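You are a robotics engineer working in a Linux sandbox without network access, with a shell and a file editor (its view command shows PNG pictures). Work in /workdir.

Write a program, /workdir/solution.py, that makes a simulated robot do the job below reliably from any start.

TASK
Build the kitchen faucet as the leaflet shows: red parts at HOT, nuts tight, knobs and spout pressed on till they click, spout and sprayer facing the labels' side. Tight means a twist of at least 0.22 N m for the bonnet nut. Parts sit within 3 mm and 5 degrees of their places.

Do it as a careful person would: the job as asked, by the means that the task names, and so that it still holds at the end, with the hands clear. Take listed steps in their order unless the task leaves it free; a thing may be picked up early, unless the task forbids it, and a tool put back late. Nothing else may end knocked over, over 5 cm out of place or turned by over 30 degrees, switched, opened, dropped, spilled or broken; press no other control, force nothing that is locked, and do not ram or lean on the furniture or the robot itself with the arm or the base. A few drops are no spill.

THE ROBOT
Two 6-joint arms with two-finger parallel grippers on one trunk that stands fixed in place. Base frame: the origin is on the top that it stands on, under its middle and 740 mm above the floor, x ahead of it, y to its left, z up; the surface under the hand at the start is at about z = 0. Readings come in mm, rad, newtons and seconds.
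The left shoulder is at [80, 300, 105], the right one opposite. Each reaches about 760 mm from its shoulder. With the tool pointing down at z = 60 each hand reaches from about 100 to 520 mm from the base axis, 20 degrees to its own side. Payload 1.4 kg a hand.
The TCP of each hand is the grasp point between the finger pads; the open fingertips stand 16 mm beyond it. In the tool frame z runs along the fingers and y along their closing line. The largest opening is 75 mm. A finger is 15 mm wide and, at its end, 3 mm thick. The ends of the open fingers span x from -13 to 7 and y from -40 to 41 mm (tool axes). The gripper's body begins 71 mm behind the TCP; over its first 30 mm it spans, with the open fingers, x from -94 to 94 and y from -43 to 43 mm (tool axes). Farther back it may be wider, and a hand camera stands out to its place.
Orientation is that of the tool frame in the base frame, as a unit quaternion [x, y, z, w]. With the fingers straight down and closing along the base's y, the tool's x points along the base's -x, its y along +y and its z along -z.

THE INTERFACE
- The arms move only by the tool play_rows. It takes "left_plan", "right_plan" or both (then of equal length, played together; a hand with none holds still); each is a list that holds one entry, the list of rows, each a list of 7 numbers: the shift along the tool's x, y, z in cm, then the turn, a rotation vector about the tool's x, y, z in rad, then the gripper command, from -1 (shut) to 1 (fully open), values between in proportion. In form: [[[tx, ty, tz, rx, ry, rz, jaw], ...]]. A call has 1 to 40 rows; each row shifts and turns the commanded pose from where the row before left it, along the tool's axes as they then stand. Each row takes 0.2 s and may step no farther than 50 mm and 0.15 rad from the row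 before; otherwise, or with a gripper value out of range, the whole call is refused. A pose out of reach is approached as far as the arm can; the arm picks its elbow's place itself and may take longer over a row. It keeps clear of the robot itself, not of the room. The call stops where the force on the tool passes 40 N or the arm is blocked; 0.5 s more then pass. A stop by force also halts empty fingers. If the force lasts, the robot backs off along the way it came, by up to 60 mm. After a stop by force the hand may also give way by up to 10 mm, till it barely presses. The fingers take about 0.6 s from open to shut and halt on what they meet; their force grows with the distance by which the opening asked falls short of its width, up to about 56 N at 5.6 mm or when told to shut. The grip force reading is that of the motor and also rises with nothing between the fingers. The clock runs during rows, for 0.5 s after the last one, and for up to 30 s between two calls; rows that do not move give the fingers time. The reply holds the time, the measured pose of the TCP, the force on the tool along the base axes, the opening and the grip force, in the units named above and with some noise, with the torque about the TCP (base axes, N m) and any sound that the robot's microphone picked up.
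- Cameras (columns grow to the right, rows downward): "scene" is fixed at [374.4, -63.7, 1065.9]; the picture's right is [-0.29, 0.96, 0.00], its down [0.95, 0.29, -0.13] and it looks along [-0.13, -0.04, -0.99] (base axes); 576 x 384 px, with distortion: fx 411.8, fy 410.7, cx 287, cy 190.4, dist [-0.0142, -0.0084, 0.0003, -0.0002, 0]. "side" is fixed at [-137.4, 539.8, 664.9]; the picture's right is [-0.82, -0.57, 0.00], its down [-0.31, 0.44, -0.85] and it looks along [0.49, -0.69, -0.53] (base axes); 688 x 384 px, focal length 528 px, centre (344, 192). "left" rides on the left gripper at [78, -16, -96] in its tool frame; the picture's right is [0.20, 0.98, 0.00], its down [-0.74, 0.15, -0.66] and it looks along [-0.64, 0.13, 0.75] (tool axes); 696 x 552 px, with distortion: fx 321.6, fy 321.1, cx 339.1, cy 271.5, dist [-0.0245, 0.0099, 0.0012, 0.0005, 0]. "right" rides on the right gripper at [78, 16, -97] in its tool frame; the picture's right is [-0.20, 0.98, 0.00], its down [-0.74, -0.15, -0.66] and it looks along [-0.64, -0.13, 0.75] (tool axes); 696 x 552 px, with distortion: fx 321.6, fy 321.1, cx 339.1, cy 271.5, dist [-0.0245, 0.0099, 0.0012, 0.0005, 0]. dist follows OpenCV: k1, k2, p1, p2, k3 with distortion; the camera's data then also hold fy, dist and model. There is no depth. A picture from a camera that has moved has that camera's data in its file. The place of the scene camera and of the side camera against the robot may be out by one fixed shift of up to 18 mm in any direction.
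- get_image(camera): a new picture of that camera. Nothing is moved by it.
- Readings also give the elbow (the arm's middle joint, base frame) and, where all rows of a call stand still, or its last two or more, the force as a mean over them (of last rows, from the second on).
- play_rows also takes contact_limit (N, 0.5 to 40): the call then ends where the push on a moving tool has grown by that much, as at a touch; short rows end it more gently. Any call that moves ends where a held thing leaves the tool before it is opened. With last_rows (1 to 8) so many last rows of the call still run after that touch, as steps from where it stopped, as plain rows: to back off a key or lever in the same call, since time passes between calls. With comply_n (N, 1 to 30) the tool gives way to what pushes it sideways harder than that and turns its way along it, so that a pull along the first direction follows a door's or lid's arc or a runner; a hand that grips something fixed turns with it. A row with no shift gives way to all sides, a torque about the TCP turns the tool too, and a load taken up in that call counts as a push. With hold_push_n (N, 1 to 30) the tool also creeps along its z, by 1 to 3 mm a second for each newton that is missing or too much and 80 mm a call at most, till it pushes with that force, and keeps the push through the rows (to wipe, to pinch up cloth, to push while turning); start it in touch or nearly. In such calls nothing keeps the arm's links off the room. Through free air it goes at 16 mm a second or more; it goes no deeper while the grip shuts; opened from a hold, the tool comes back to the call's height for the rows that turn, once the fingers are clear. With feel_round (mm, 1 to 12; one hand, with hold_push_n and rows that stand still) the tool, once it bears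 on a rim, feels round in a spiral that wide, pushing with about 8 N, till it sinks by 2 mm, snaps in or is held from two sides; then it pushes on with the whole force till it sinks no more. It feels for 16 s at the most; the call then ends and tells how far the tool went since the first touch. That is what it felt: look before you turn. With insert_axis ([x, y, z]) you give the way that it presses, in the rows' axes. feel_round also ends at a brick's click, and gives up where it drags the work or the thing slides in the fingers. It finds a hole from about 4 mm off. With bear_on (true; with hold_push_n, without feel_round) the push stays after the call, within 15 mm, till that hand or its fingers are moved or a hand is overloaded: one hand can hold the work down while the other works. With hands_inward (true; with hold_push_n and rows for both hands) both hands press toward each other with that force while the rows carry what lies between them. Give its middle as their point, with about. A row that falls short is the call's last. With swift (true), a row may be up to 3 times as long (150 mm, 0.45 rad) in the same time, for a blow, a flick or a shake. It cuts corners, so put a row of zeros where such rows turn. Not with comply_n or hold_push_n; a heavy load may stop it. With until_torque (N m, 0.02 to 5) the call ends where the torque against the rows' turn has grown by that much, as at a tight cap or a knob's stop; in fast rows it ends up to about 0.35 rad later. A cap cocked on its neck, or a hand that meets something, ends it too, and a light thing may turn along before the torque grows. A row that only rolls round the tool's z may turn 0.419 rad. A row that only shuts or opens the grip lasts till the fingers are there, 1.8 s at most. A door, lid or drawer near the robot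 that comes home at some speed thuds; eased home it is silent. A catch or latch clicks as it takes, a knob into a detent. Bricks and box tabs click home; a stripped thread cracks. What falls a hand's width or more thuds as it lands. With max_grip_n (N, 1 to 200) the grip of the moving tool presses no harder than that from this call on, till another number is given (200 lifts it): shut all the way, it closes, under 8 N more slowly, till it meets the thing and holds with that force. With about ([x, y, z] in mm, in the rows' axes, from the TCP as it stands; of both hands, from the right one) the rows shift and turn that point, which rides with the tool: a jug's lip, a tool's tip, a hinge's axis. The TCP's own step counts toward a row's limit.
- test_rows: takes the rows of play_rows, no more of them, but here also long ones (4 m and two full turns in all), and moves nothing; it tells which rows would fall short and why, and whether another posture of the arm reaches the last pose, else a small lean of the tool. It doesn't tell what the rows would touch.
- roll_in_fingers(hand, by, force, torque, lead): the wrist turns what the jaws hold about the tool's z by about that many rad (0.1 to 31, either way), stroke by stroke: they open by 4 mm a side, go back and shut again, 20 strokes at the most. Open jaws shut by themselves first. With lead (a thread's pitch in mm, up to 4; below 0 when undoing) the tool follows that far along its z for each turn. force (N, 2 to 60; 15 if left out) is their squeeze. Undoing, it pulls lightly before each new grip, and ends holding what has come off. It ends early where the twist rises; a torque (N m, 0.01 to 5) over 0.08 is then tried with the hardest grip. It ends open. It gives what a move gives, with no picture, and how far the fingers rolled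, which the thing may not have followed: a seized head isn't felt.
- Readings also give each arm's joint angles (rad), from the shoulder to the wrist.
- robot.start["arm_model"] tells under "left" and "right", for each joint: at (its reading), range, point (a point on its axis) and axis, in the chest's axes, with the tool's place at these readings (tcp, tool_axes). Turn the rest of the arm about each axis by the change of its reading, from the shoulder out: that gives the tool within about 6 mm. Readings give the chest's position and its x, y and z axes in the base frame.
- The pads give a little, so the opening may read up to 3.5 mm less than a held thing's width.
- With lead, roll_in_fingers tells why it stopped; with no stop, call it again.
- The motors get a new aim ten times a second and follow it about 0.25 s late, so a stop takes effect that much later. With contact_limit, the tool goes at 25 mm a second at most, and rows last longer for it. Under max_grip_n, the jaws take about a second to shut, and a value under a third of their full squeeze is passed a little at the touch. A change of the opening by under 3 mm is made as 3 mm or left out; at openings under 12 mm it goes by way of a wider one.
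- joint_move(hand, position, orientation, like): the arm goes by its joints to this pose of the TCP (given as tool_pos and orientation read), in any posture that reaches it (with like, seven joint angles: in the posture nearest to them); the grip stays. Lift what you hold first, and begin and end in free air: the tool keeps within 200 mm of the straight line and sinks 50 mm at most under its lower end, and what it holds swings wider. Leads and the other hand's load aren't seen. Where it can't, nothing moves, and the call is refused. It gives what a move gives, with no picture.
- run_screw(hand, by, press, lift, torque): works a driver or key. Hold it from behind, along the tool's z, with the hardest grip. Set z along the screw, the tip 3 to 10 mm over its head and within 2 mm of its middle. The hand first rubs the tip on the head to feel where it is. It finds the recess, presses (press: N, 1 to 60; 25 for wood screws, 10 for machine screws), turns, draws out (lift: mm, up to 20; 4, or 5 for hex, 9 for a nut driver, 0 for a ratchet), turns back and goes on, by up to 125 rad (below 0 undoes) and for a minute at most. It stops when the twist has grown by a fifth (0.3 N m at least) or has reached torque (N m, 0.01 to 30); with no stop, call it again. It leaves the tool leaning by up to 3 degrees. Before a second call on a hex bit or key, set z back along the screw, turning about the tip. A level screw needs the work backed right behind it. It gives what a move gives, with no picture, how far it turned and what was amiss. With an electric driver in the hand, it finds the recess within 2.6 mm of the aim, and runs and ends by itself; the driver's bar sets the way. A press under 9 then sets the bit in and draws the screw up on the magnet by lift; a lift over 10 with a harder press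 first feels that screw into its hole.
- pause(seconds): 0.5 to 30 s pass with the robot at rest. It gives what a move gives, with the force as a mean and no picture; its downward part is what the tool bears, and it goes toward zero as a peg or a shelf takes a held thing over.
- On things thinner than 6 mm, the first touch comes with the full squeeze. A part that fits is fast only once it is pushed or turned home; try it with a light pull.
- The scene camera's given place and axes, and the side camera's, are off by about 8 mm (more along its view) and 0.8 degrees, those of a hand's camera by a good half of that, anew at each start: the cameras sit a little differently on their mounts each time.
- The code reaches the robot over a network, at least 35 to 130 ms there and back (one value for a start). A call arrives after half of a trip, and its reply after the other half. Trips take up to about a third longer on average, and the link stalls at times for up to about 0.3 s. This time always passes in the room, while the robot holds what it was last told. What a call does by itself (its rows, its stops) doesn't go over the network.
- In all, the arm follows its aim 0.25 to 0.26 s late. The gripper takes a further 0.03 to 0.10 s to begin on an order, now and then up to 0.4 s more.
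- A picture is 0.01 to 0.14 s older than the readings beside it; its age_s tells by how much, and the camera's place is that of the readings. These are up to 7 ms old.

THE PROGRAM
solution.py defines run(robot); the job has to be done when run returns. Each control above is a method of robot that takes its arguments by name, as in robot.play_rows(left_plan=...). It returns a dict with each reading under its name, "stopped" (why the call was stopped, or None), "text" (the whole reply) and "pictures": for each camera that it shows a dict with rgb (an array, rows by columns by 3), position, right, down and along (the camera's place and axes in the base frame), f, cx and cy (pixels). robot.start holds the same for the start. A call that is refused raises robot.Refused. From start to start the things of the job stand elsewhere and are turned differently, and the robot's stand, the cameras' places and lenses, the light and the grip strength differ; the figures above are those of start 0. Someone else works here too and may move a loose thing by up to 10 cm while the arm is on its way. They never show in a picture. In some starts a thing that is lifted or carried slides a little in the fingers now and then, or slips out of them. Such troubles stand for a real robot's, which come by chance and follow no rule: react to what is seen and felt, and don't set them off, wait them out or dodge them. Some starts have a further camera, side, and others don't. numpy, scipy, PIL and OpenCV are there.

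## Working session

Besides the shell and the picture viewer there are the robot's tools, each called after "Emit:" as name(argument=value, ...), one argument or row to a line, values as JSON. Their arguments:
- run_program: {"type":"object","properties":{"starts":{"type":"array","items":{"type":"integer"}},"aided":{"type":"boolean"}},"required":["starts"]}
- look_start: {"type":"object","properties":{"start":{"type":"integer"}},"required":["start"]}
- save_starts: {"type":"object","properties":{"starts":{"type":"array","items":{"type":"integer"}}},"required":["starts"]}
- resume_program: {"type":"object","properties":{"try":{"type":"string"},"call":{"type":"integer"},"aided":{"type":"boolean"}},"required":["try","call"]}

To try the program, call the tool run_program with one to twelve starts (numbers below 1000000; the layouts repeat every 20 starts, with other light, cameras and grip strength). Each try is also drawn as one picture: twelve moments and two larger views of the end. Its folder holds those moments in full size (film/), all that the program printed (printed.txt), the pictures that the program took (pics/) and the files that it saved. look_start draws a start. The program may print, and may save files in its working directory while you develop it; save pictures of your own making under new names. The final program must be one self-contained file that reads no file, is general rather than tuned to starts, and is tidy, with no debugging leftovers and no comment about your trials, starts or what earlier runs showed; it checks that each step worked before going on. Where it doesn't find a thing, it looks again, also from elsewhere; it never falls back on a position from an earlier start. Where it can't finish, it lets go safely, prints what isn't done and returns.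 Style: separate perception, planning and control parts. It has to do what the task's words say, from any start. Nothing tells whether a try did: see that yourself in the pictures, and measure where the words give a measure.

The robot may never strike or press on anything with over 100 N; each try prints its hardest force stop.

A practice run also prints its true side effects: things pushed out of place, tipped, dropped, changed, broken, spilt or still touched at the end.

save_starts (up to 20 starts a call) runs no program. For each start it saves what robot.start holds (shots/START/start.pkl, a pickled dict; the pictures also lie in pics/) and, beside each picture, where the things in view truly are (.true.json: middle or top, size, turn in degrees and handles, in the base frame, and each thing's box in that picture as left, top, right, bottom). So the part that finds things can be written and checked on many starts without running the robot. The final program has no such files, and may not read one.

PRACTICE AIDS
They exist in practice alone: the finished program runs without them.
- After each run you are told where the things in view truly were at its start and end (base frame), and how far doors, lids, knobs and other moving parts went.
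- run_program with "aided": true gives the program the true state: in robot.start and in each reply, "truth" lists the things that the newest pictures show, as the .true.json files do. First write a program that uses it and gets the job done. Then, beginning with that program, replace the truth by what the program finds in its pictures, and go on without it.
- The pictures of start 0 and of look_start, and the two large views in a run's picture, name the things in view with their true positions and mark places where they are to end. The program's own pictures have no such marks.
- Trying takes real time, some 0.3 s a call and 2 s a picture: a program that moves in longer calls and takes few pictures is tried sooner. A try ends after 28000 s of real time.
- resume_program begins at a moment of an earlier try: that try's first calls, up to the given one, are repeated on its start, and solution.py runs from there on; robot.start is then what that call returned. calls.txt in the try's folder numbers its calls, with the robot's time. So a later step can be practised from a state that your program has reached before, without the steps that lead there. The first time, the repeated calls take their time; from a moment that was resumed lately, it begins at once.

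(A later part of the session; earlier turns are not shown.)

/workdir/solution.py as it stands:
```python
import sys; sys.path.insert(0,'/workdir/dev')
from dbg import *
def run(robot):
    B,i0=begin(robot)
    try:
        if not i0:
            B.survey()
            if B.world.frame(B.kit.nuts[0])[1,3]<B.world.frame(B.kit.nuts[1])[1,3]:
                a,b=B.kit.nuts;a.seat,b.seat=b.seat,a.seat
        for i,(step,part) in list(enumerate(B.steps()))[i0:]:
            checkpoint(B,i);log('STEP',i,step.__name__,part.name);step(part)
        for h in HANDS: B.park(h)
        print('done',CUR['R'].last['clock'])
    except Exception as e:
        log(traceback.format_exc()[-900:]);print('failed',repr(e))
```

```bash
cd /workdir && cat src/45_parts.py src/50_plan.py src/60_arm.py
```

```text
# ======================================================================================
# Planning: what the leaflet asks of each part, and how it can be held
# ======================================================================================

YAWS = np.arange(0, 360, 15) * DEG
PITCHES = np.array([-15, 0, 10, 20, 30, 38, 46]) * DEG
BOTH_WAYS = np.array([0.0, np.pi])
PRESS = 32.0

Grip = namedtuple("Grip", "tool aside cost")


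def lean_cost(pitch):
    """A load or a push straight down bends the wrist least when the tool leans by 10 degrees."""
    return 0.35 * ((pitch - 10 * DEG) / (25 * DEG)) ** 2


def level_grips(place, depth, yaws=YAWS, aside=0.0, cost=0.0):
    """Grips that close level, and reach by a depth past a place on a part. The open jaws come down a little aside."""
    found = []
    for pitch in PITCHES:
        rise = max(0.0, depth * (np.cos(pitch) - 1) + FINGER_TIP[0] * abs(np.sin(pitch)))
        found += [Grip(pose(place + rise * UP, aim(yaw, pitch)) @ shift(z=depth - FINGER_TIP[2]), aside, cost + lean_cost(pitch))
                  for yaw in yaws]
    return found


def plate_grips():
    return [grip for y in np.arange(-75, 76, 25) for aside, height in ((0, 14), (-7.5, 19), (7.5, 19))
            for grip in level_grips(np.array([0, y, height]), 9, BOTH_WAYS + np.pi / 2, aside, (y / 60) ** 2 + abs(aside) / 8)]


def leaning_grips(place, axis, depth, cost):
    """Grips across a round bar that lies in the x-z plane, with the tool leaning out of that plane."""
    found = []
    for pitch, yaw in lattice([np.arange(10, 55, 10) * DEG, [yaw for yaw in YAWS[::2] if abs(np.sin(yaw)) > 0.1]]):
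        z = aim(yaw, pitch)[:, 2]
        across = np.cross(z, axis)
        for y in (unit(across), -unit(across)) if np.linalg.norm(across) > 0.4 else ():
            tool = pose(place, np.c_[np.cross(y, z), y, z]) @ shift(z=depth - FINGER_TIP[2])
            found.append(Grip(tool, 0.0, cost + lean_cost(pitch)))
    return found


def clean_grips(shape, width, grips):
    """Those of the grips that touch the shape with the pads alone, and that the open jaws can come down to."""
    tools, fine = np.array([grip.tool for grip in grips]), True
    for hand in HANDS:
        for gap, height, least in ((2, 0, -0.3), (22, 0, 5), (22, 15, 5), (22, 30, 5)):
            centres, radii = gripper_balls(hand, width + gap)
            fine = fine & ((shape.distance(carry(shift(z=height) @ tools, centres), 40) - radii).min(1) > least)
    return [grip for grip, keep in zip(grips, fine) if keep]


def spout_grips():
    found = []
    for angle in np.arange(15, 100, 15) * DEG:
        place, axis = arc_point(angle), np.array([-np.sin(angle), 0, np.cos(angle)])
        found += level_grips(place, 14, BOTH_WAYS, cost=0.4 * angle) + leaning_grips(place, axis, 14, 0.4 * angle + 0.3)
    return clean_grips(SPOUT, 18, found)


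def sprayer_grips():
    on_head = leaning_grips(carry(SPRAYER_HEAD, -15 * UP), SPRAYER_HEAD[:3, 2], 9, 1.5)
    return level_grips(95 * UP, 12, BOTH_WAYS) + clean_grips(SPRAYER, 32, on_head)


class Part(Thing):
    """A loose thing with a seat on the body, which it enters from entry mm above. Its weight is in newtons."""

    def __init__(self, name, shape, symmetry, seat, entry, width, weight, grips, stands=True):
        super().__init__(name, shape, symmetry)
        self.seat, self.entry, self.width, self.weight, self.stands = seat, entry, width, weight, stands
        self.grips, asides, self.grip_costs = (np.array(column) for column in zip(*grips))
        self.approaches = self.grips @ np.array([shift(y=aside) for aside in asides])
        self.opening, self.parting = min(width + 22, FULL_GAP), width + 10
        self.rise = 20.0 if stands else entry + 8
        self.turns = np.array([spin(z=yaw) for yaw in (np.arange(0, 2 * np.pi - 1e-6, symmetry) if symmetry else YAWS)])


class Kit:
    """All the things of the job, with the parts in the leaflet's order."""
    NUT_TRAVEL, SNAP_TRAVEL = 5.7, 2.0

    def __init__(self):
        self.body, self.holder = Thing("body", BODY), Thing("holder", HOLDER, np.pi)
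        self.plate = Part("deck plate", PLATE, np.pi, shift(z=44.7), 33.3, 53.5, 1.5, plate_grips())
        self.cartridges = [Part(f"{colour} cartridge", cartridge(colour), np.pi, shift(y=y, z=52.7), 25.3, 11.5, 0.3,
                                level_grips(42 * UP, 9)) for colour, y in VALVE_Y.items()]
        self.nuts = [Part("bonnet nut", NUT, 0, shift(y=y, z=76.5), 29.5, 33.6, 0.3, level_grips(7 * UP, 4))
                     for y in VALVE_Y.values()]
        self.knobs = [Part(f"{colour} knob", knob(colour), 0, shift(y=y, z=90.0), 16.0, 45.6, 0.5, level_grips(18 * UP, 10))
                      for colour, y in VALVE_Y.items()]
        self.ring = Part("spout ring", RING, 0, shift(z=70.0), 8.0, 42.2, 0.3, level_grips(7.5 * UP, 4.5))
        self.spout = Part("spout", SPOUT, 2 * np.pi, shift(z=55.5), 22.5, 18.2, 3.0, spout_grips(), stands=False)
        self.sprayer = Part("side sprayer", SPRAYER, 2 * np.pi, shift(y=GUIDE_Y, z=29.6), 28.4, 30.0, 1.0,
                            sprayer_grips(), stands=False)
        self.parts = [self.plate, *self.cartridges, *self.nuts, *self.knobs, self.ring, self.spout, self.sprayer]


# ======================================================================================
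# Planning: free space, ways through it, and the choice of a hand and a grip
# ======================================================================================

def overview(hand, swing, yaw=35 * DEG, roll=110 * DEG):
    """A posture well above everything, with the camera looking down; the angles count toward the robot's middle."""
    inward = -SIDE[hand]
    return np.array([inward * swing, -10 * DEG, 85 * DEG, 85 * DEG, np.pi / 2 - inward * yaw, inward * roll])


def parked(hand):
    return overview(hand, -105 * DEG)


def survey_postures(hand, number):
    """Where a hand looks from in a survey; every other survey looks from elsewhere. It ends parked."""
    outward, inward = ((30,), (40, 5, -30, -65)) if hand == "left" else ((-30, 10, 50), (30, -5, -40, -75))
    yaw, roll, offset = ((35, 110, 0), (45, 75, -17))[number % 2]
    return [overview(hand, (swing + offset) * DEG, sign * yaw * DEG, sign * roll * DEG)
            for sign, swings in ((-1, outward), (1, inward)) for swing in swings] + [parked(hand)]


def raised(hand, joints, heights):
    """Postures with the tool straight above where it is, leaning outward no more than the arm demands."""
    tool, axis = tool_pose(hand, joints), np.array([np.sin(joints[0]), -np.cos(joints[0]), 0])
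    leans = [turn(axis * lean) @ tool[:3, :3] for lean in np.arange(0, 80, 3) * DEG]
    options = joints_for(hand, np.array([[pose(tool[:3, 3] + height * UP, lean) for lean in leans] for height in heights]))
    return [row[fine.argmax()] for row, fine in zip(options, joint_room(options) > 0.05) if fine.any()]


def hubs(joints):
    """Postures high over the table, at the swing and roll of the given one."""
    return [np.r_[joints[0], np.array(middle) * DEG, joints[5]] for middle in ((8, 85, 60, 90), (-10, 85, 80, 90))]


class Space:
    """What stands in the way of one arm, as things are now and with the other arm parked."""
    FAR = 40.0

    def __init__(self, world, hand, without=()):
        self.world, self.hand = world, hand
        self.obstacles = [(KEEP_OUT, np.eye(4))] + [(thing.shape, inverse(world.frame(thing))) for thing in world.things
                                                    if thing.parent not in HANDS and thing not in without]
        self.other_arm = cKDTree(link_balls(OTHER[hand], parked(OTHER[hand]))[0])

    def rooms(self, joints, gap, load=None):
        """For each of many postures the room to each known obstacle, and to the clutter as it may be and likely is."""
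        tools = self.world.tool(Posture(self.hand, joints))
        centres, radii = arm_balls(self.hand, joints, tools, gap)
        if load:
            centres = np.concatenate([centres, carry(tools @ self.world.seat(load), load.points)], 1)
            radii = np.r_[radii, np.full(len(load.points), 2.0)]
        distances = [shape.distance(carry(inward, centres), self.FAR + radii.max()) for shape, inward in self.obstacles]
        distances += [centres[..., 2], self.other_arm.query(centres, distance_upper_bound=150)[0] - 50]
        shoulder, elbow = np.moveaxis(links(self.hand, joints)[0][:, :2, None], 1, 0)
        share = np.clip(np.sum((centres - shoulder) * (elbow - shoulder), -1, keepdims=True) / UPPER_ARM ** 2, 0, 1)
        distances.append(np.linalg.norm(centres - shoulder - share * (elbow - shoulder), axis=-1) - 50)
        distances[-1][:, :len(LINK_PLACES)] = np.inf
        rooms = np.minimum((np.array(distances + self.world.clutter.distances(centres)) - radii).min(2), self.FAR)
        return rooms[:-2], rooms[-2], rooms[-1]

    def crowding(self, joints, gap, scale, load=None):
        """For each of many postures how near it comes to things, fading over a scale in mm; and its least room."""
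        known, possible, likely = self.rooms(joints, gap, load)
        rooms = np.vstack([known, np.maximum(possible, -scale) + 2 * scale, np.maximum(likely, -2 * scale)])
        return np.sum(np.exp(-rooms / scale), 0), known.min(0), likely

    def stroke_costs(self, tools, rise, gap, push=0.0):
        """The cost of moving straight up and down over each of many poses of the tool; infinite where it can't be."""
        flat = np.round(tools.reshape(-1, 16) + 1e-7, 3)
        _, first, back = np.unique(flat, axis=0, return_index=True, return_inverse=True)
        stack = np.array([shift(z=height) @ tools.reshape(-1, 4, 4)[first] for height in np.linspace(0, rise, 3)])
        joints = self.world.readings_for(self.hand, stack)
        pressing = joints[0] + give(self.hand, joints[0], -push * UP, np.zeros(3))
        reserve = np.minimum(joint_room(joints).min(0), joint_room(pressing) + 0.02)
        costs, fine = np.full(len(first), np.inf), reserve > -0.005
        if fine.any():
            crowding, room, _ = (part.reshape(3, -1) for part in self.crowding(joints[:, fine].reshape(-1, 6), gap, 6.0))
            risky = (reserve[fine] < 0.03) | (room.min(0) < 1.5)
            costs[fine] = np.where(room.min(0) > -2, crowding.max(0) + np.exp(-reserve[fine] / 0.07) + 6 * risky, np.inf)
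        return costs[back.ravel()].reshape(tools.shape[:-2])

    def leg(self, start, end, gap):
        """The cost and the least room of going from one posture to another by the joints."""
        ends = carry(tool_pose(self.hand, np.linspace(start, end, 5)), np.array([[0, 0, 15], [90, 0, -100], [-90, 0, -90]]))
        length = np.linalg.norm(np.diff(ends, axis=0), axis=2).sum(0).max()
        crowding, room, likely = self.crowding(np.linspace(start, end, int(length / 20) + 3), gap, 9.0,
                                               self.world.held_by(self.hand))
        return 40 + length * (1 + 25 * crowding.mean()), min(room.min(), likely.min() + 10)

    def route(self, goal, gap):
        """A way to a posture, as pairs of a posture and the least room on the way to it."""
        start, heights = self.world.joints(self.hand), (30, 65, 110, 170, 240)
        nodes = [start, goal] + [node for end in (start, goal) for node in raised(self.hand, end, heights) + hubs(end)]
        places = tool_pose(self.hand, np.array(nodes))[:, :3, 3]
        costs, rooms = 40 + 2 * np.linalg.norm(places[:, None] - places, axis=2), {}
        while True:
            before, way = dijkstra(costs, indices=0, return_predecessors=True)[1], [1]
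            while way[0]:
                way.insert(0, before[way[0]])
            legs = list(zip(way, way[1:]))
            if all(leg in rooms for leg in legs):
                return [(nodes[b], rooms[a, b]) for a, b in legs]
            for a, b in legs:
                if (a, b) not in rooms:
                    costs[a, b], rooms[a, b] = self.leg(nodes[a], nodes[b], gap)


Choice = namedtuple("Choice", "cost hand grip goal", defaults=(np.inf, None, None, None))


def cheapest(choices):
    return min(choices, key=lambda choice: choice.cost, default=Choice())


class Planner:
    """Chooses hands, grips and places. A choice names a grip of the part by its number."""

    def __init__(self, world):
        self.world, self.shunned = world, []

    def taking_costs(self, hand, part, frames, rise, push=0.0):
        """The cost of each grip on a part at one or many poses. Grips like one that failed cost more."""
        tools = frames[..., None, :, :] @ part.approaches
        costs = part.grip_costs + Space(self.world, hand, [part]).stroke_costs(tools, rise, part.opening, push)
        for tool in [tool for which, thing, tool in self.shunned if (which, thing) == (hand, part)]:
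            costs += np.exp(-np.sum(((tools - tool) * [1, 1, 1, 0.02]) ** 2, (-2, -1)) / 0.3)
        return costs + 0.1 * np.linalg.norm((tools - self.world.frame(hand))[..., :3, :3], axis=(-2, -1)) ** 0.5

    def placing_costs(self, hand, part, grips, goals):
        """The cost of bringing a part to each of the goals, for each of the tool's poses on it."""
        return Space(self.world, hand, [part]).stroke_costs(goals[None] @ grips[:, None], part.entry + 8, part.parting)

    def carrying(self, part, frame, goals, extra=0.0):
        """The best way to take a part from a pose to one of the goals, each of which may have an extra cost."""
        choices = []
        for hand in HANDS:
            costs = self.taking_costs(hand, part, frame, part.rise)
            fine = np.flatnonzero(np.isfinite(costs))
            if len(fine):
                totals = costs[fine, None] + self.placing_costs(hand, part, part.grips[fine], goals) + extra
                grip, goal = np.unravel_index(totals.argmin(), totals.shape)
                choices.append(Choice(totals[grip, goal], hand, fine[grip], goal))
        return cheapest(choices)

    def pressing(self, part):
        """The best way to hold a seated part for pressing it home: upright and near its axis."""
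        levers, choices = np.linalg.norm(part.grips[:, :2, 3], axis=1), []
        for hand in HANDS:
            costs = self.taking_costs(hand, part, self.world.frame(part), 12.0, PRESS) + part.grip_costs + (levers / 12) ** 2
            choices.append(Choice(costs.min(), hand, costs.argmin()))
        return cheapest(choices)

    def turning(self, part, frame, angle):
        """The best way to turn a seated part by as much of an angle as one stroke can; the goal is that much."""
        angles, choices = np.linspace(0, angle, int(np.ceil(abs(angle) / YAWS[1] - 0.01)) + 1), []
        for hand in HANDS:
            costs = self.taking_costs(hand, part, frame @ np.array([spin(z=yaw) for yaw in angles]), 8.0)
            totals = np.maximum.accumulate(costs, 0)[1:] + 0.8 * angle / angles[1:, None]
            step, grip = np.unravel_index(totals.argmin(), totals.shape)
            choices.append(Choice(totals[step, grip], hand, grip, angles[step + 1]))
        return cheapest(choices)

    def table_spots(self, part, count):
        """Free poses on the table, between the arms."""
        yaws = np.arange(0, part.symmetry, 45 * DEG) if part.symmetry else [0.0]
        frames = np.array([shift(x, y) @ spin(z=yaw) for x, y, yaw in lattice([range(120, 460, 20), range(-300, 301, 20), yaws])])
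        points = carry(frames, part.points[:30])
        rooms = [shape.distance(carry(inward, points), 70) for shape, inward in Space(self.world, HANDS[0], [part]).obstacles]
        rooms = np.min(rooms + self.world.clutter.distances(points), (0, 2))
        merits = np.where(rooms > 15, rooms - 0.15 * np.linalg.norm(frames[:, :2, 3] - (240, 0), axis=1), -np.inf)
        places = np.c_[frames[:, :2, 3], [heading(frame) for frame in frames], np.arange(len(frames))]
        return frames[spread_out(places, merits, [45, 45, 0.5, np.inf], count).reshape(-1, 4)[:, 3].astype(int)]


# ======================================================================================
# Control: one arm
# ======================================================================================

class Mishap(Exception):
    """A step did not go as it should."""


def between(start, end, stride):
    """Poses on the straight way to the end, a row apart."""
    change = difference(end, start)
    count = int(np.ceil(max(np.linalg.norm(change[:3]) / stride, np.linalg.norm(change[3:]) / 0.14, 1e-6)))
    return [nudged(start, change * (k + 1) / count) for k in range(count)]


class Arm:
    """Turns true poses into rows, allowing for the joints' softness and friction, and keeps the world up to date."""
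    WIGGLE = np.outer([16, -13, 10, -7, 4, -2, 0], [1, 1, -1, 1, 1, 1]) * 1e-3
    DRAG = np.array([3, 5, 9, 8, 4, 4]) * 1e-3

    def __init__(self, robot, world, hand):
        self.robot, self.world, self.hand = robot, world, hand
        self.command, self.opening, self.reply = self.reading(), FULL_GAP, robot.start
        self.trim, self.borne, self.snapped = np.zeros(6), 0.0, False

    def reading(self):
        return tool_pose(self.hand, self.world.joints(self.hand))

    def pose(self):
        return self.world.frame(self.hand)

    def gap(self):
        return self.world.gaps[self.hand]

    def twist(self):
        """The size of the torque about the upright."""
        return abs(self.reply[self.hand + "_wrist_torque"][2])

    def biased(self, joints, push=0.0):
        """The angles to ask for, so that the joints rest at these, bearing the load and pushing it down."""
        load = self.world.held_by(self.hand)
        seat, middle = (self.world.seat(load), load.shape.middle) if load else (np.eye(4), np.zeros(3))
        return (joints + self.trim + give(self.hand, joints, self.borne * UP, carry(seat, middle))
                + give(self.hand, joints, -push * UP, seat[:3, 3]))

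    def miss(self, target):
        return self.readings_for(target) - self.world.joints(self.hand)

    def readings_for(self, targets):
        joints = self.world.readings_for(self.hand, targets)
        if not np.isfinite(joints).all():
            raise Mishap("a pose is out of reach")
        return joints

    def play(self, poses, **options):
        """Sends commanded poses as rows. Tells whether they ran to the end, and not into a limit that was asked for."""
        jaw = float(np.clip(2 * self.opening / FULL_GAP - 1, -1, 1))
        poses = [step for a, b in zip([self.command, *poses], poses) for step in between(a, b, 48.0)]
        for first in range(0, len(poses), 40):
            way = [self.command] + poses[first:first + 40]
            steps = [inverse(a) @ b for a, b in zip(way, way[1:])]
            rows = [[*map(float, step[:3, 3] / 10), *map(float, turn_vector(step[:3, :3])), jaw] for step in steps]
            self.reply = self.robot.play_rows(**{self.hand + "_plan": [rows]}, **options)
            self.world.read(self.reply)
            self.command, text = way[-1], self.reply["text"]
            self.snapped |= "snap" in text
            if "on the row's line" in text:
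                passed = [p for a, b in zip(way, way[1:]) for p in between(a, b, 0.25)]
                self.command = min(passed, key=lambda p: np.linalg.norm((p - self.reading())[:3, 3]))
            elif self.reply["stopped"]:
                self.command = self.reading()
            if self.reply["stopped"]:
                if "asked" not in text:
                    raise Mishap(self.reply["stopped"])
                return False
        return True

    def follow(self, postures, strides=None):
        """Goes through postures by the joints, starting and ending each leg gently."""
        self.trim = np.zeros(6)
        aims, poses = [joints_for(self.hand, self.command)] + [self.biased(joints) for joints in postures], []
        for start, end, stride in zip(aims, aims[1:], strides or [45.0] * len(postures)):
            fine = tool_pose(self.hand, np.linspace(start, end, 21))
            steps = np.array([difference(b, a) for a, b in zip(fine, fine[1:])])
            rows = 20 * np.max([np.linalg.norm(steps[:, :3], axis=1), 320 * np.linalg.norm(steps[:, 3:], axis=1)]) / stride
            paces = np.cumsum([0.5] + [1.0] * max(0, int(np.ceil(rows - 0.75))) + [0.25])
            poses += list(tool_pose(self.hand, start + np.outer(paces / paces[-1], end - start)))
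        self.play(poses)

    def trace(self, targets, push=0.0, **options):
        """Goes through true poses, a row each, leading the joints against their friction."""
        joints = self.readings_for(np.array(targets))
        moves = joints - np.vstack([self.world.joints(self.hand), joints[:-1]])
        leads = self.DRAG * np.clip(moves * min(len(joints), 5) / 0.02, -1, 1)
        return self.play(list(tool_pose(self.hand, self.biased(joints, push) + leads)), **options)

    def line(self, target, stride=15.0, push=0.0, **options):
        return self.trace(between(self.pose(), target, stride), push, **options)

    def feel_to(self, target, limit=7.0):
        """Goes straight toward a true pose until something is in the way; gives the distance that is left."""
        left = np.inf
        while True:
            arrived = self.line(target, 8.0, contact_limit=limit)
            before, left = left, np.linalg.norm((self.pose() - target)[:3, 3])
            if arrived or before - left < 1:
                return left

    def settle(self, target, tolerance=1.0):
        """Comes to rest at a true pose in free air. A fading wiggle frees the joints from their friction."""
        for _ in range(3):
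            if np.linalg.norm(difference(self.pose(), target) * [1, 1, 0.4, 50, 50, 50]) < tolerance:
                break
            self.play(list(tool_pose(self.hand, self.biased(self.readings_for(target)) + self.WIGGLE)))
            self.trim += 0.6 * self.miss(target)

    def bear_down(self, push):
        """Stays where it is and pushes straight down; with no push, it takes the strain off the joints."""
        self.play(between(self.command, tool_pose(self.hand, self.biased(self.world.joints(self.hand), push)), 8.0))

    def set_opening(self, opening, force=200.0):
        self.opening = opening
        self.play([self.command], max_grip_n=force)

    def picture(self):
        return self.robot.get_image(camera=self.hand)["pictures"][self.hand]

    def look(self):
        return self.world.view(self.hand, self.picture())
```

```bash
cd /workdir && cat dev/dbg.py build.py mont.py dev/crop.py; ls runs/025_start5 | head -80
```

```text
"""dev instrumentation of lib"""
from hx import *
import traceback
LOG=open('log.txt','w');CUR={}
def log(*a): print(f"[{CUR['R'].n} {CUR['R'].last['clock']:.0f}s]",*a,file=LOG,flush=True)
def f1(v): return '['+' '.join('%.1f'%x for x in v)+']'
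def pitch_of(T): return round(np.arccos(-T[2,2])/DEG)
class Rec2(Rec):
    def __getattr__(s,name):
        if name.startswith('__') or name=='r': raise AttributeError(name)
        def f(**k):
            r=getattr(s.r,name)(**k);s.n+=1
            if r.get('truth'): s.truth=r['truth']
            if name!='get_image':
                s.last=r;e=extra(r)
                if e: log('  >>',' | '.join(e)[:260])
            return r
        return f
def wrap_(cls,name,after=None,before=None):
    o=getattr(cls,name)
    def f(s,*a,**k):
        b=before(s,*a,**k) if before else None
        r=o(s,*a,**k)
        if after: after(s,r,b,*a,**k)
        return r
    setattr(cls,name,f)
FITS=[]
def m_before(W,v,t,*a,**k): return inverse(W.frame(v.posture.hand))@W.frame(t)
def m_after(W,r,b,v,t,*a,**k):
    F=inverse(W.frame(v.posture.hand))@W.frame(t);d=difference(F,b);FITS.append((t,f'{t.name} {r.support:.2f}/{r.share:.1f} {np.linalg.norm(d[:3]):.1f}mm {np.linalg.norm(d[3:])/DEG:.1f}d'))
wrap_(World,'measure',m_after,m_before)
_watch=Handler.watch
def watch(s,arm,focus=None):
    FITS.clear();look=arm.look;got=[]
    arm.look=lambda:(got.append(look()),got[0])[1]
    try: return _watch(s,arm,focus)
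    finally:
        del arm.look
        log('   see',arm.hand[0],'; '.join(x for _,x in FITS))
        if got: overlay(s.world,got[0],[t for t in dict.fromkeys(t for t,_ in FITS) if t in s.world.things],'o%04d.jpg'%CUR['R'].n)
Handler.watch=watch
def stock(s,r,b,views):
    log('stock',' | '.join(f'{t.name} {f1(s.world.frame(t)[:2,3])} {heading(s.world.frame(t))/DEG:.0f}' for t in s.world.things if t.parent is None))
    miss=[t.name for t in [s.kit.body,s.kit.holder]+s.kit.parts if t not in s.world.things]
    if miss: log('MISSING',miss)
wrap_(Finder,'take_stock',stock)
MER=[]
wrap_(Finder,'find',lambda s,r,b,t,*a:log('  find',t.name,round(r,2)) if r<.5 else None)
def reached(s,r,b,part,plan,offset=np.eye(4)):
    arm,c=r;T=s.world.frame(part)@offset@part.approaches[c.grip];log(' reached',part.name,arm.hand,'cost %.1f'%c.cost,'pitch',pitch_of(T),'head %.0f'%(wrap(heading(T)+np.pi)/DEG),'goal',c.goal,'miss',f1(difference(arm.pose(),T)[:3]))
wrap_(Handler,'reach',reached)
wrap_(Handler,'close_on',lambda s,r,b,arm,part,*a:log('  gap',arm.gap(),arm.reply[arm.hand+'_finger_force']))
def felt(a,r,b,T,*x,**k):
    d=difference(a.pose(),T);log('  felt',f1(d[:3]),f1(d[3:]/DEG),'F',a.reply[a.hand+'_force'])
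wrap_(Arm,'feel_to',felt)
def settled(a,r,b,T,*x):
    if CUR['R'].n>b: d=difference(a.pose(),T);log('  settled x%d'%(CUR['R'].n-b),f1(d[:3]),f1(d[3:]/DEG))
wrap_(Arm,'settle',settled,lambda *a:CUR['R'].n)
wrap_(Arm,'bear_down',lambda a,r,b,p:log('  bear %.0f'%p,'moved',f1(difference(a.pose(),b)[:3]),f1(difference(a.pose(),b)[3:]/DEG),'F',a.reply[a.hand+'_force'],'T',a.reply[a.hand+'_wrist_torque']),lambda a,p:a.pose())
_tw=Arm.twist
def twist(a): r=_tw(a);log('  twist',r,'head %.1f'%(heading(a.pose())/DEG),'lag %.1f'%(difference(a.command,a.reading())[5]/DEG));return r
Arm.twist=twist
wrap_(Builder,'confirm',None,lambda s,p,d=0:log(' confirm',p.name,'depth',d,f1(np.array(s.offset(p))/[1,1,DEG,DEG])))
wrap_(Space,'route',lambda s,r,b,*a:log('  route',s.hand[0],[round(float(x[1])) for x in r],'%.1fs'%(time.process_time()-b)),lambda *a:time.process_time())
def checkpoint(B,i):
    R=CUR['R']
    for a in B.arms.values(): a.robot=None
    pickle.dump((R.n,i,B),open(f'ck{i:02d}.pkl','wb'))
    for a in B.arms.values(): a.robot=R
def begin(robot,ck=None):
    if ck:
        n,i,B=pickle.load(open(ck,'rb'));R=CUR['R']=Rec2(robot,n)
        for a in B.arms.values(): a.robot=R
        return B,i
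    R=CUR['R']=Rec2(robot);return Builder(R,Kit()),0
import glob,sys
src=''.join(open(f).read() for f in sorted(glob.glob('/workdir/src/*.py'))).rstrip()+'\n'
open('/workdir/dev/lib.py','w').write(src)
if len(sys.argv)>1 and sys.argv[1]=='final': open('/workdir/solution.py','w').write(src)
import sys,cv2,numpy as np
# usage: mont.py out cols scale [rot] files...
out=sys.argv[1]; cols=int(sys.argv[2]); sc=float(sys.argv[3]); fs=sys.argv[4:]
rot=False
if fs[0]=='rot': rot=True; fs=fs[1:]
ims=[]
for f in fs:
    i=cv2.imread(f)
    if rot: i=i[::-1,::-1].copy()
    i=cv2.resize(i,None,fx=sc,fy=sc,interpolation=cv2.INTER_CUBIC if sc>1 else cv2.INTER_AREA)
    cv2.putText(i,f.split('/')[-1],(4,14),0,0.5,(0,255,255),1); ims.append(i)
H=max(i.shape[0] for i in ims);W=max(i.shape[1] for i in ims)
ims=[cv2.copyMakeBorder(i,0,H-i.shape[0],0,W-i.shape[1],0) for i in ims]
while len(ims)%cols: ims.append(np.zeros_like(ims[0]))
cv2.imwrite(out,np.vstack([np.hstack(ims[k:k+cols]) for k in range(0,len(ims),cols)]))
import sys,cv2,numpy as np
# crop.py cols scale x0 y0 x1 y1 files -> tmp/a.png
cols,sc=int(sys.argv[1]),float(sys.argv[2]);b=[int(a) for a in sys.argv[3:7]];ims=[]
for f in sys.argv[7:]:
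    i=cv2.resize(cv2.imread(f)[b[1]:b[3],b[0]:b[2]],None,fx=sc,fy=sc,interpolation=cv2.INTER_AREA if sc<1 else cv2.INTER_CUBIC);cv2.putText(i,f.split('/')[-1],(4,14),0,0.5,(0,255,255),1);ims.append(i)
while len(ims)%cols: ims.append(np.zeros_like(ims[0]))
cv2.imwrite('/workdir/tmp/a.png',np.vstack([np.hstack(ims[k:k+cols]) for k in range(0,len(ims),cols)]))
calls.txt
ck00.pkl
ck01.pkl
film
film.png
log.txt
o0034.jpg
o0037.jpg
o0041.jpg
o0043.jpg
o0046.jpg
o0050.jpg
o0057.jpg
o0059.jpg
o0063.jpg
o0067.jpg
o0069.jpg
o0072.jpg
o0076.jpg
o0091.jpg
o0095.jpg
o0106.jpg
o0109.jpg
pics
printed.txt
solution.py
```

```bash
cd /workdir && cat dev/hx.py dev/sv.py && python3 mont.py tmp/a.png 3 0.7 runs/025_start5/o0059.jpg runs/025_start5/o0063.jpg runs/025_start5/o0067.jpg runs/025_start5/o0072.jpg runs/025_start5/o0076.jpg runs/025_start5/o0109.jpg; cat runs/025_start5/calls.txt | head -5; ls runs/025_start5/pics | head -50
```

```text
"""dev harness: call counter, checkpoints, overlays"""
import pickle,os,time,glob
from lib import *
import lib
np.set_printoptions(precision=2,suppress=True,linewidth=200)
def P(p,yaw=0,pitch=0): return pose(p,aim(yaw*DEG,pitch*DEG))
def Z(x,y,yaw,z=0): return pose((x,y,z),turn((0,0,yaw*DEG)))
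def extra(r): return [l for l in r['text'].split('\n') if l.strip() and not l.startswith(('clock','left_','right_','chest','stops so far')) and 'joints allow' not in l]
class Rec:
    def __init__(s,robot,n=0): s.r=robot;s.start=robot.start;s.n=n;s.Refused=robot.Refused;s.last=robot.start;s.truth=robot.start.get('truth');s.log=[]
    def __getattr__(s,name):
        if name.startswith('__') or name=='r': raise AttributeError(name)
        def f(**k):
            r=getattr(s.r,name)(**k);s.n+=1
            if r.get('truth'): s.truth=r['truth']
            if name!='get_image':
                s.last=r;e=extra(r)
                if e: print(f'  [{s.n}] >>',' | '.join(e)[:420])
            s.log.append((s.n,name,k,r));return r
        return f
def overlay(W,v,things,path,zoom=None):
    im=cv2.convertScaleAbs(v.rgb[...,::-1],alpha=1.3);s=2;im=cv2.resize(im,None,fx=s,fy=s,interpolation=cv2.INTER_CUBIC)
    for t in things:
        o=W.outline(v,t,W.belief.mean)
        if o:
            for u in o.place(W.belief.mean)[0]: cv2.circle(im,tuple(np.round((u+.5)*s-.5).astype(int)),1,(0,255,0),-1)
    cv2.imwrite(path,im[::-1,::-1],[cv2.IMWRITE_JPEG_QUALITY,88])
def save(name,R,*objs):
    arms=[a for o in objs if isinstance(o,dict) for a in o.values() if isinstance(a,Arm)]
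    for a in arms: a.robot=None
    pickle.dump((R.n,os.getcwd(),objs),open(f'/workdir/tmp/ck_{name}.pkl','wb'));print('checkpoint',name,'call',R.n,os.getcwd())
    for a in arms: a.robot=R
def load(name,robot):
    n,_,objs=pickle.load(open(f'/workdir/tmp/ck_{name}.pkl','rb'));R=Rec(robot,n)
    for o in objs:
        if isinstance(o,dict):
            for a in o.values():
                if isinstance(a,Arm): a.robot=R
    return (R,*objs)
from hx import *
import json
RUNS={k:f'/workdir/runs/023_start{k}' for k in range(10)};RUNS.update({k:f'/workdir/runs/024_start{k}' for k in range(30,40)})
def load_survey(k):
    st,D=pickle.load(open(RUNS[k]+'/survey.pkl','rb'));truth={}
    for r in [st]+[r for _,r in D]:
        for t in r.get('truth',[]): truth[(t['name'],*np.round(np.array(t['centre'][:2])/1))]=t
    return st,[(h,r) for h,r in D if h in HANDS],list(truth.values())
BODYXY={0:(375,-195),1:(375,-195),2:(375,-95),3:(325,-45),4:(375,-45),5:(375,-95),6:(375,-95),7:(375,-295),8:(375,5),9:(375,-95),10:(325,-145),11:(375,-45),12:(375,5),13:(325,-145),14:(375,-95),15:(325,-95),16:(375,-45),17:(375,-95),18:(375,-45),19:(375,-195)}
def true_things(k,truth):
    sh={'deck plate':(PLATE,-90),'red knob':(knob('red'),0),'blue knob':(knob('blue'),0),'bonnet nut':(NUT,0),'spout ring':(RING,0),'red cartridge':(cartridge('red'),90),'blue cartridge':(cartridge('blue'),90),'parts holder':(HOLDER,0)}
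    out=[('body',BODY,Z(*BODYXY[k%20],0))]
    for t in truth:
        n=t['name']
        if n in sh: out.append((n,sh[n][0],Z(*t['centre'][:2],t['yaw']+sh[n][1])))
        if n=='side sprayer': out.append((n,SPRAYER,Z(*t['centre'][:2],t['yaw']+90,t['foot_top_z'][0])@shift(x=5.5)))
        if n=='spout': out.append((n,SPOUT,Z(*t['centre'][:2],t['yaw']+90,7)@shift(x=59)))
    return out
1 3.8 s play_rows
2 8.3 s play_rows
3 8.4 s get_image
4 15.0 s play_rows
5 15.0 s get_image
000_left.json
000_left.png
000_right.json
000_right.png
000_scene.json
000_scene.png
000_side.json
000_side.png
004_left.json
004_left.png
007_left.json
007_left.png
009_left.json
009_left.png
011_left.json
011_left.png
014_left.json
014_left.png
016_left.json
016_left.png
020_right.json
020_right.png
023_right.json
023_right.png
025_right.json
025_right.png
029_right.json
029_right.png
031_right.json
031_right.png
033_right.json
033_right.png
036_right.json
036_right.png
038_right.json
038_right.png
042_right.json
042_right.png
045_right.json
045_right.png
050_right.json
050_right.png
053_right.json
053_right.png
056_right.json
056_right.png
061_right.json
061_right.png
069_right.json
069_right.png
```

View /workdir/tmp/a.png

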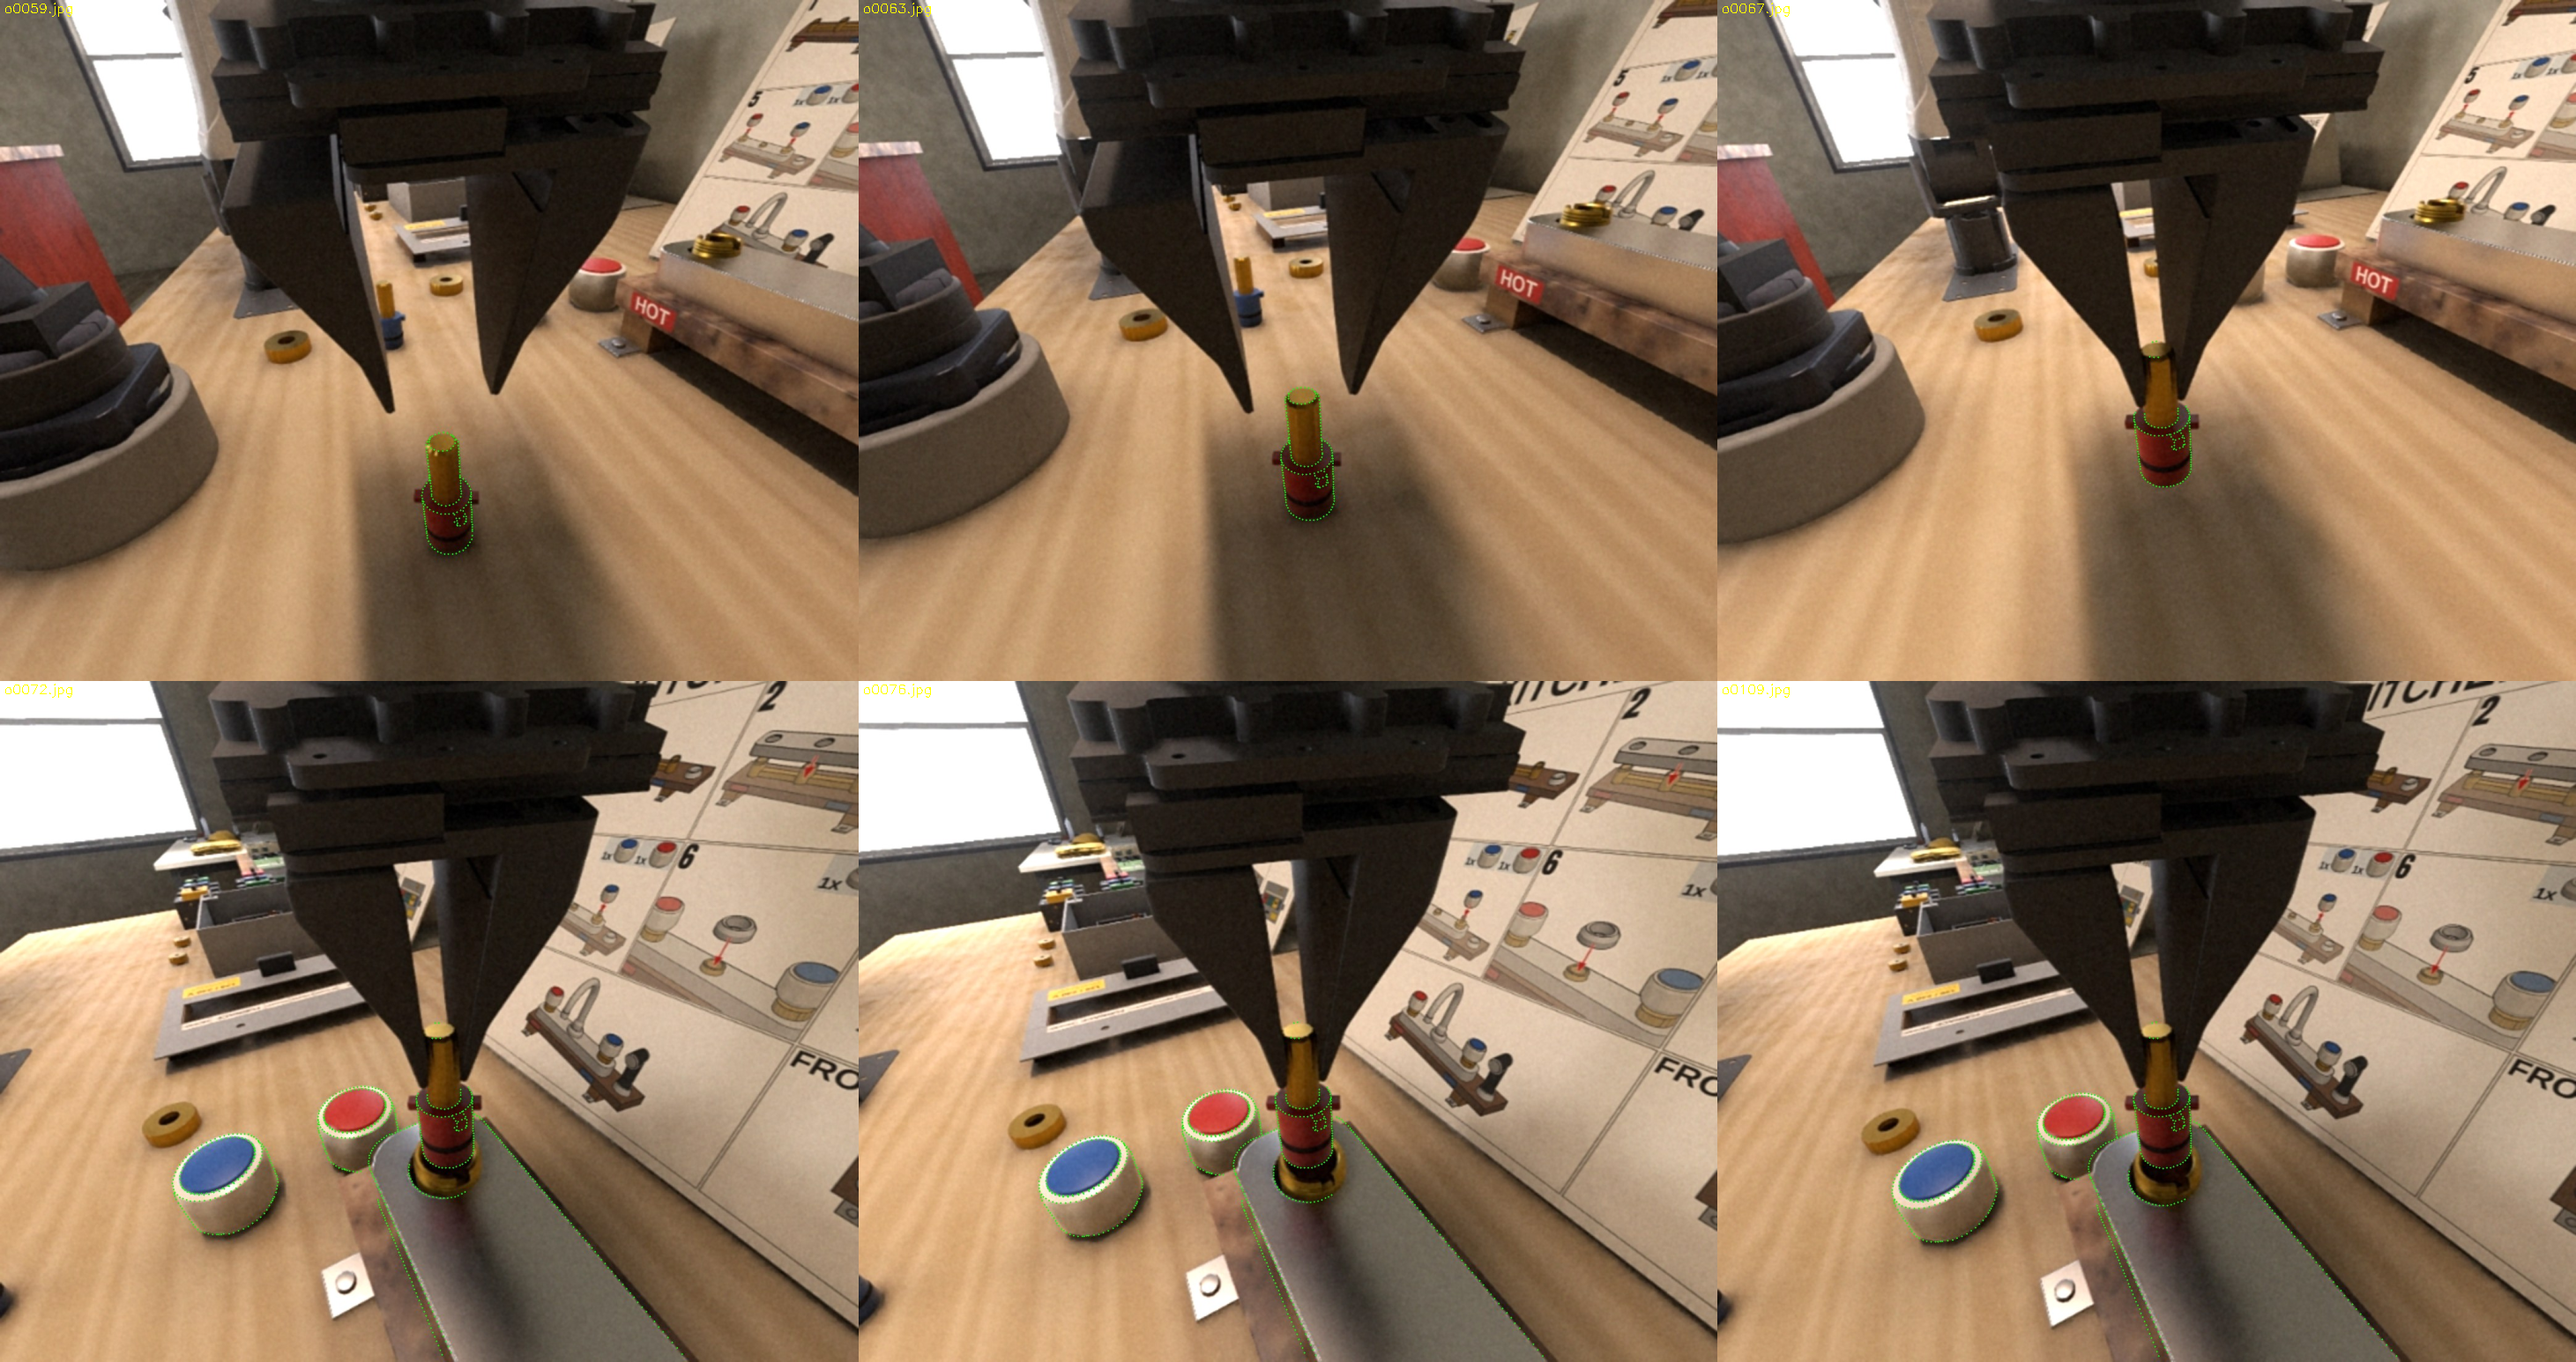

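```bash
cd /workdir && grep -rh -o "row [0-9]*[^|]*\(short\|out of reach\)[^|]*" runs/*/printed.txt | sed 's/[0-9.]\+/N/g' | sort | uniq -c | sort -rn | head -5 | cut -c1-400; grep -rh "heard" runs/*/printed.txt | cut -c1-200 | sed 's/[0-9.]\+/N/g' | sort | uniq -c | sort -rn | head; cat runs/025_start5/printed.txt | tail -30 | cut -c1-300
```

```text
      7 row N (row N: the arm would meet the robot's body; short by N mm and N rad)
      3 row N (row N: the arm would meet the robot's body; short by N mm and N rad; no clear posture reaches the last pose from here)
      1 row N (row N: the arm is stretched; short by N mm and N rad; no clear posture reaches the last pose from here)', 'right hand would fall short': 'row N (row N: the arm is stretched; short by N mm and N rad; no clear posture reaches the last pose from here)', 'truth': [{'name': 'deck plate', 'centre': [N, -N, N], 'size': [N, N, N], 'yaw': -N, 'tilt': N, 'foot_top_z': [N, N]}, {'name': 'red c
      1 row N (row N: joint N at its end (N is at the shoulder); short by N mm and N rad)
      1   [N] >> heard: snap
failed Mishap('the red cartridge does not go into its place')
```

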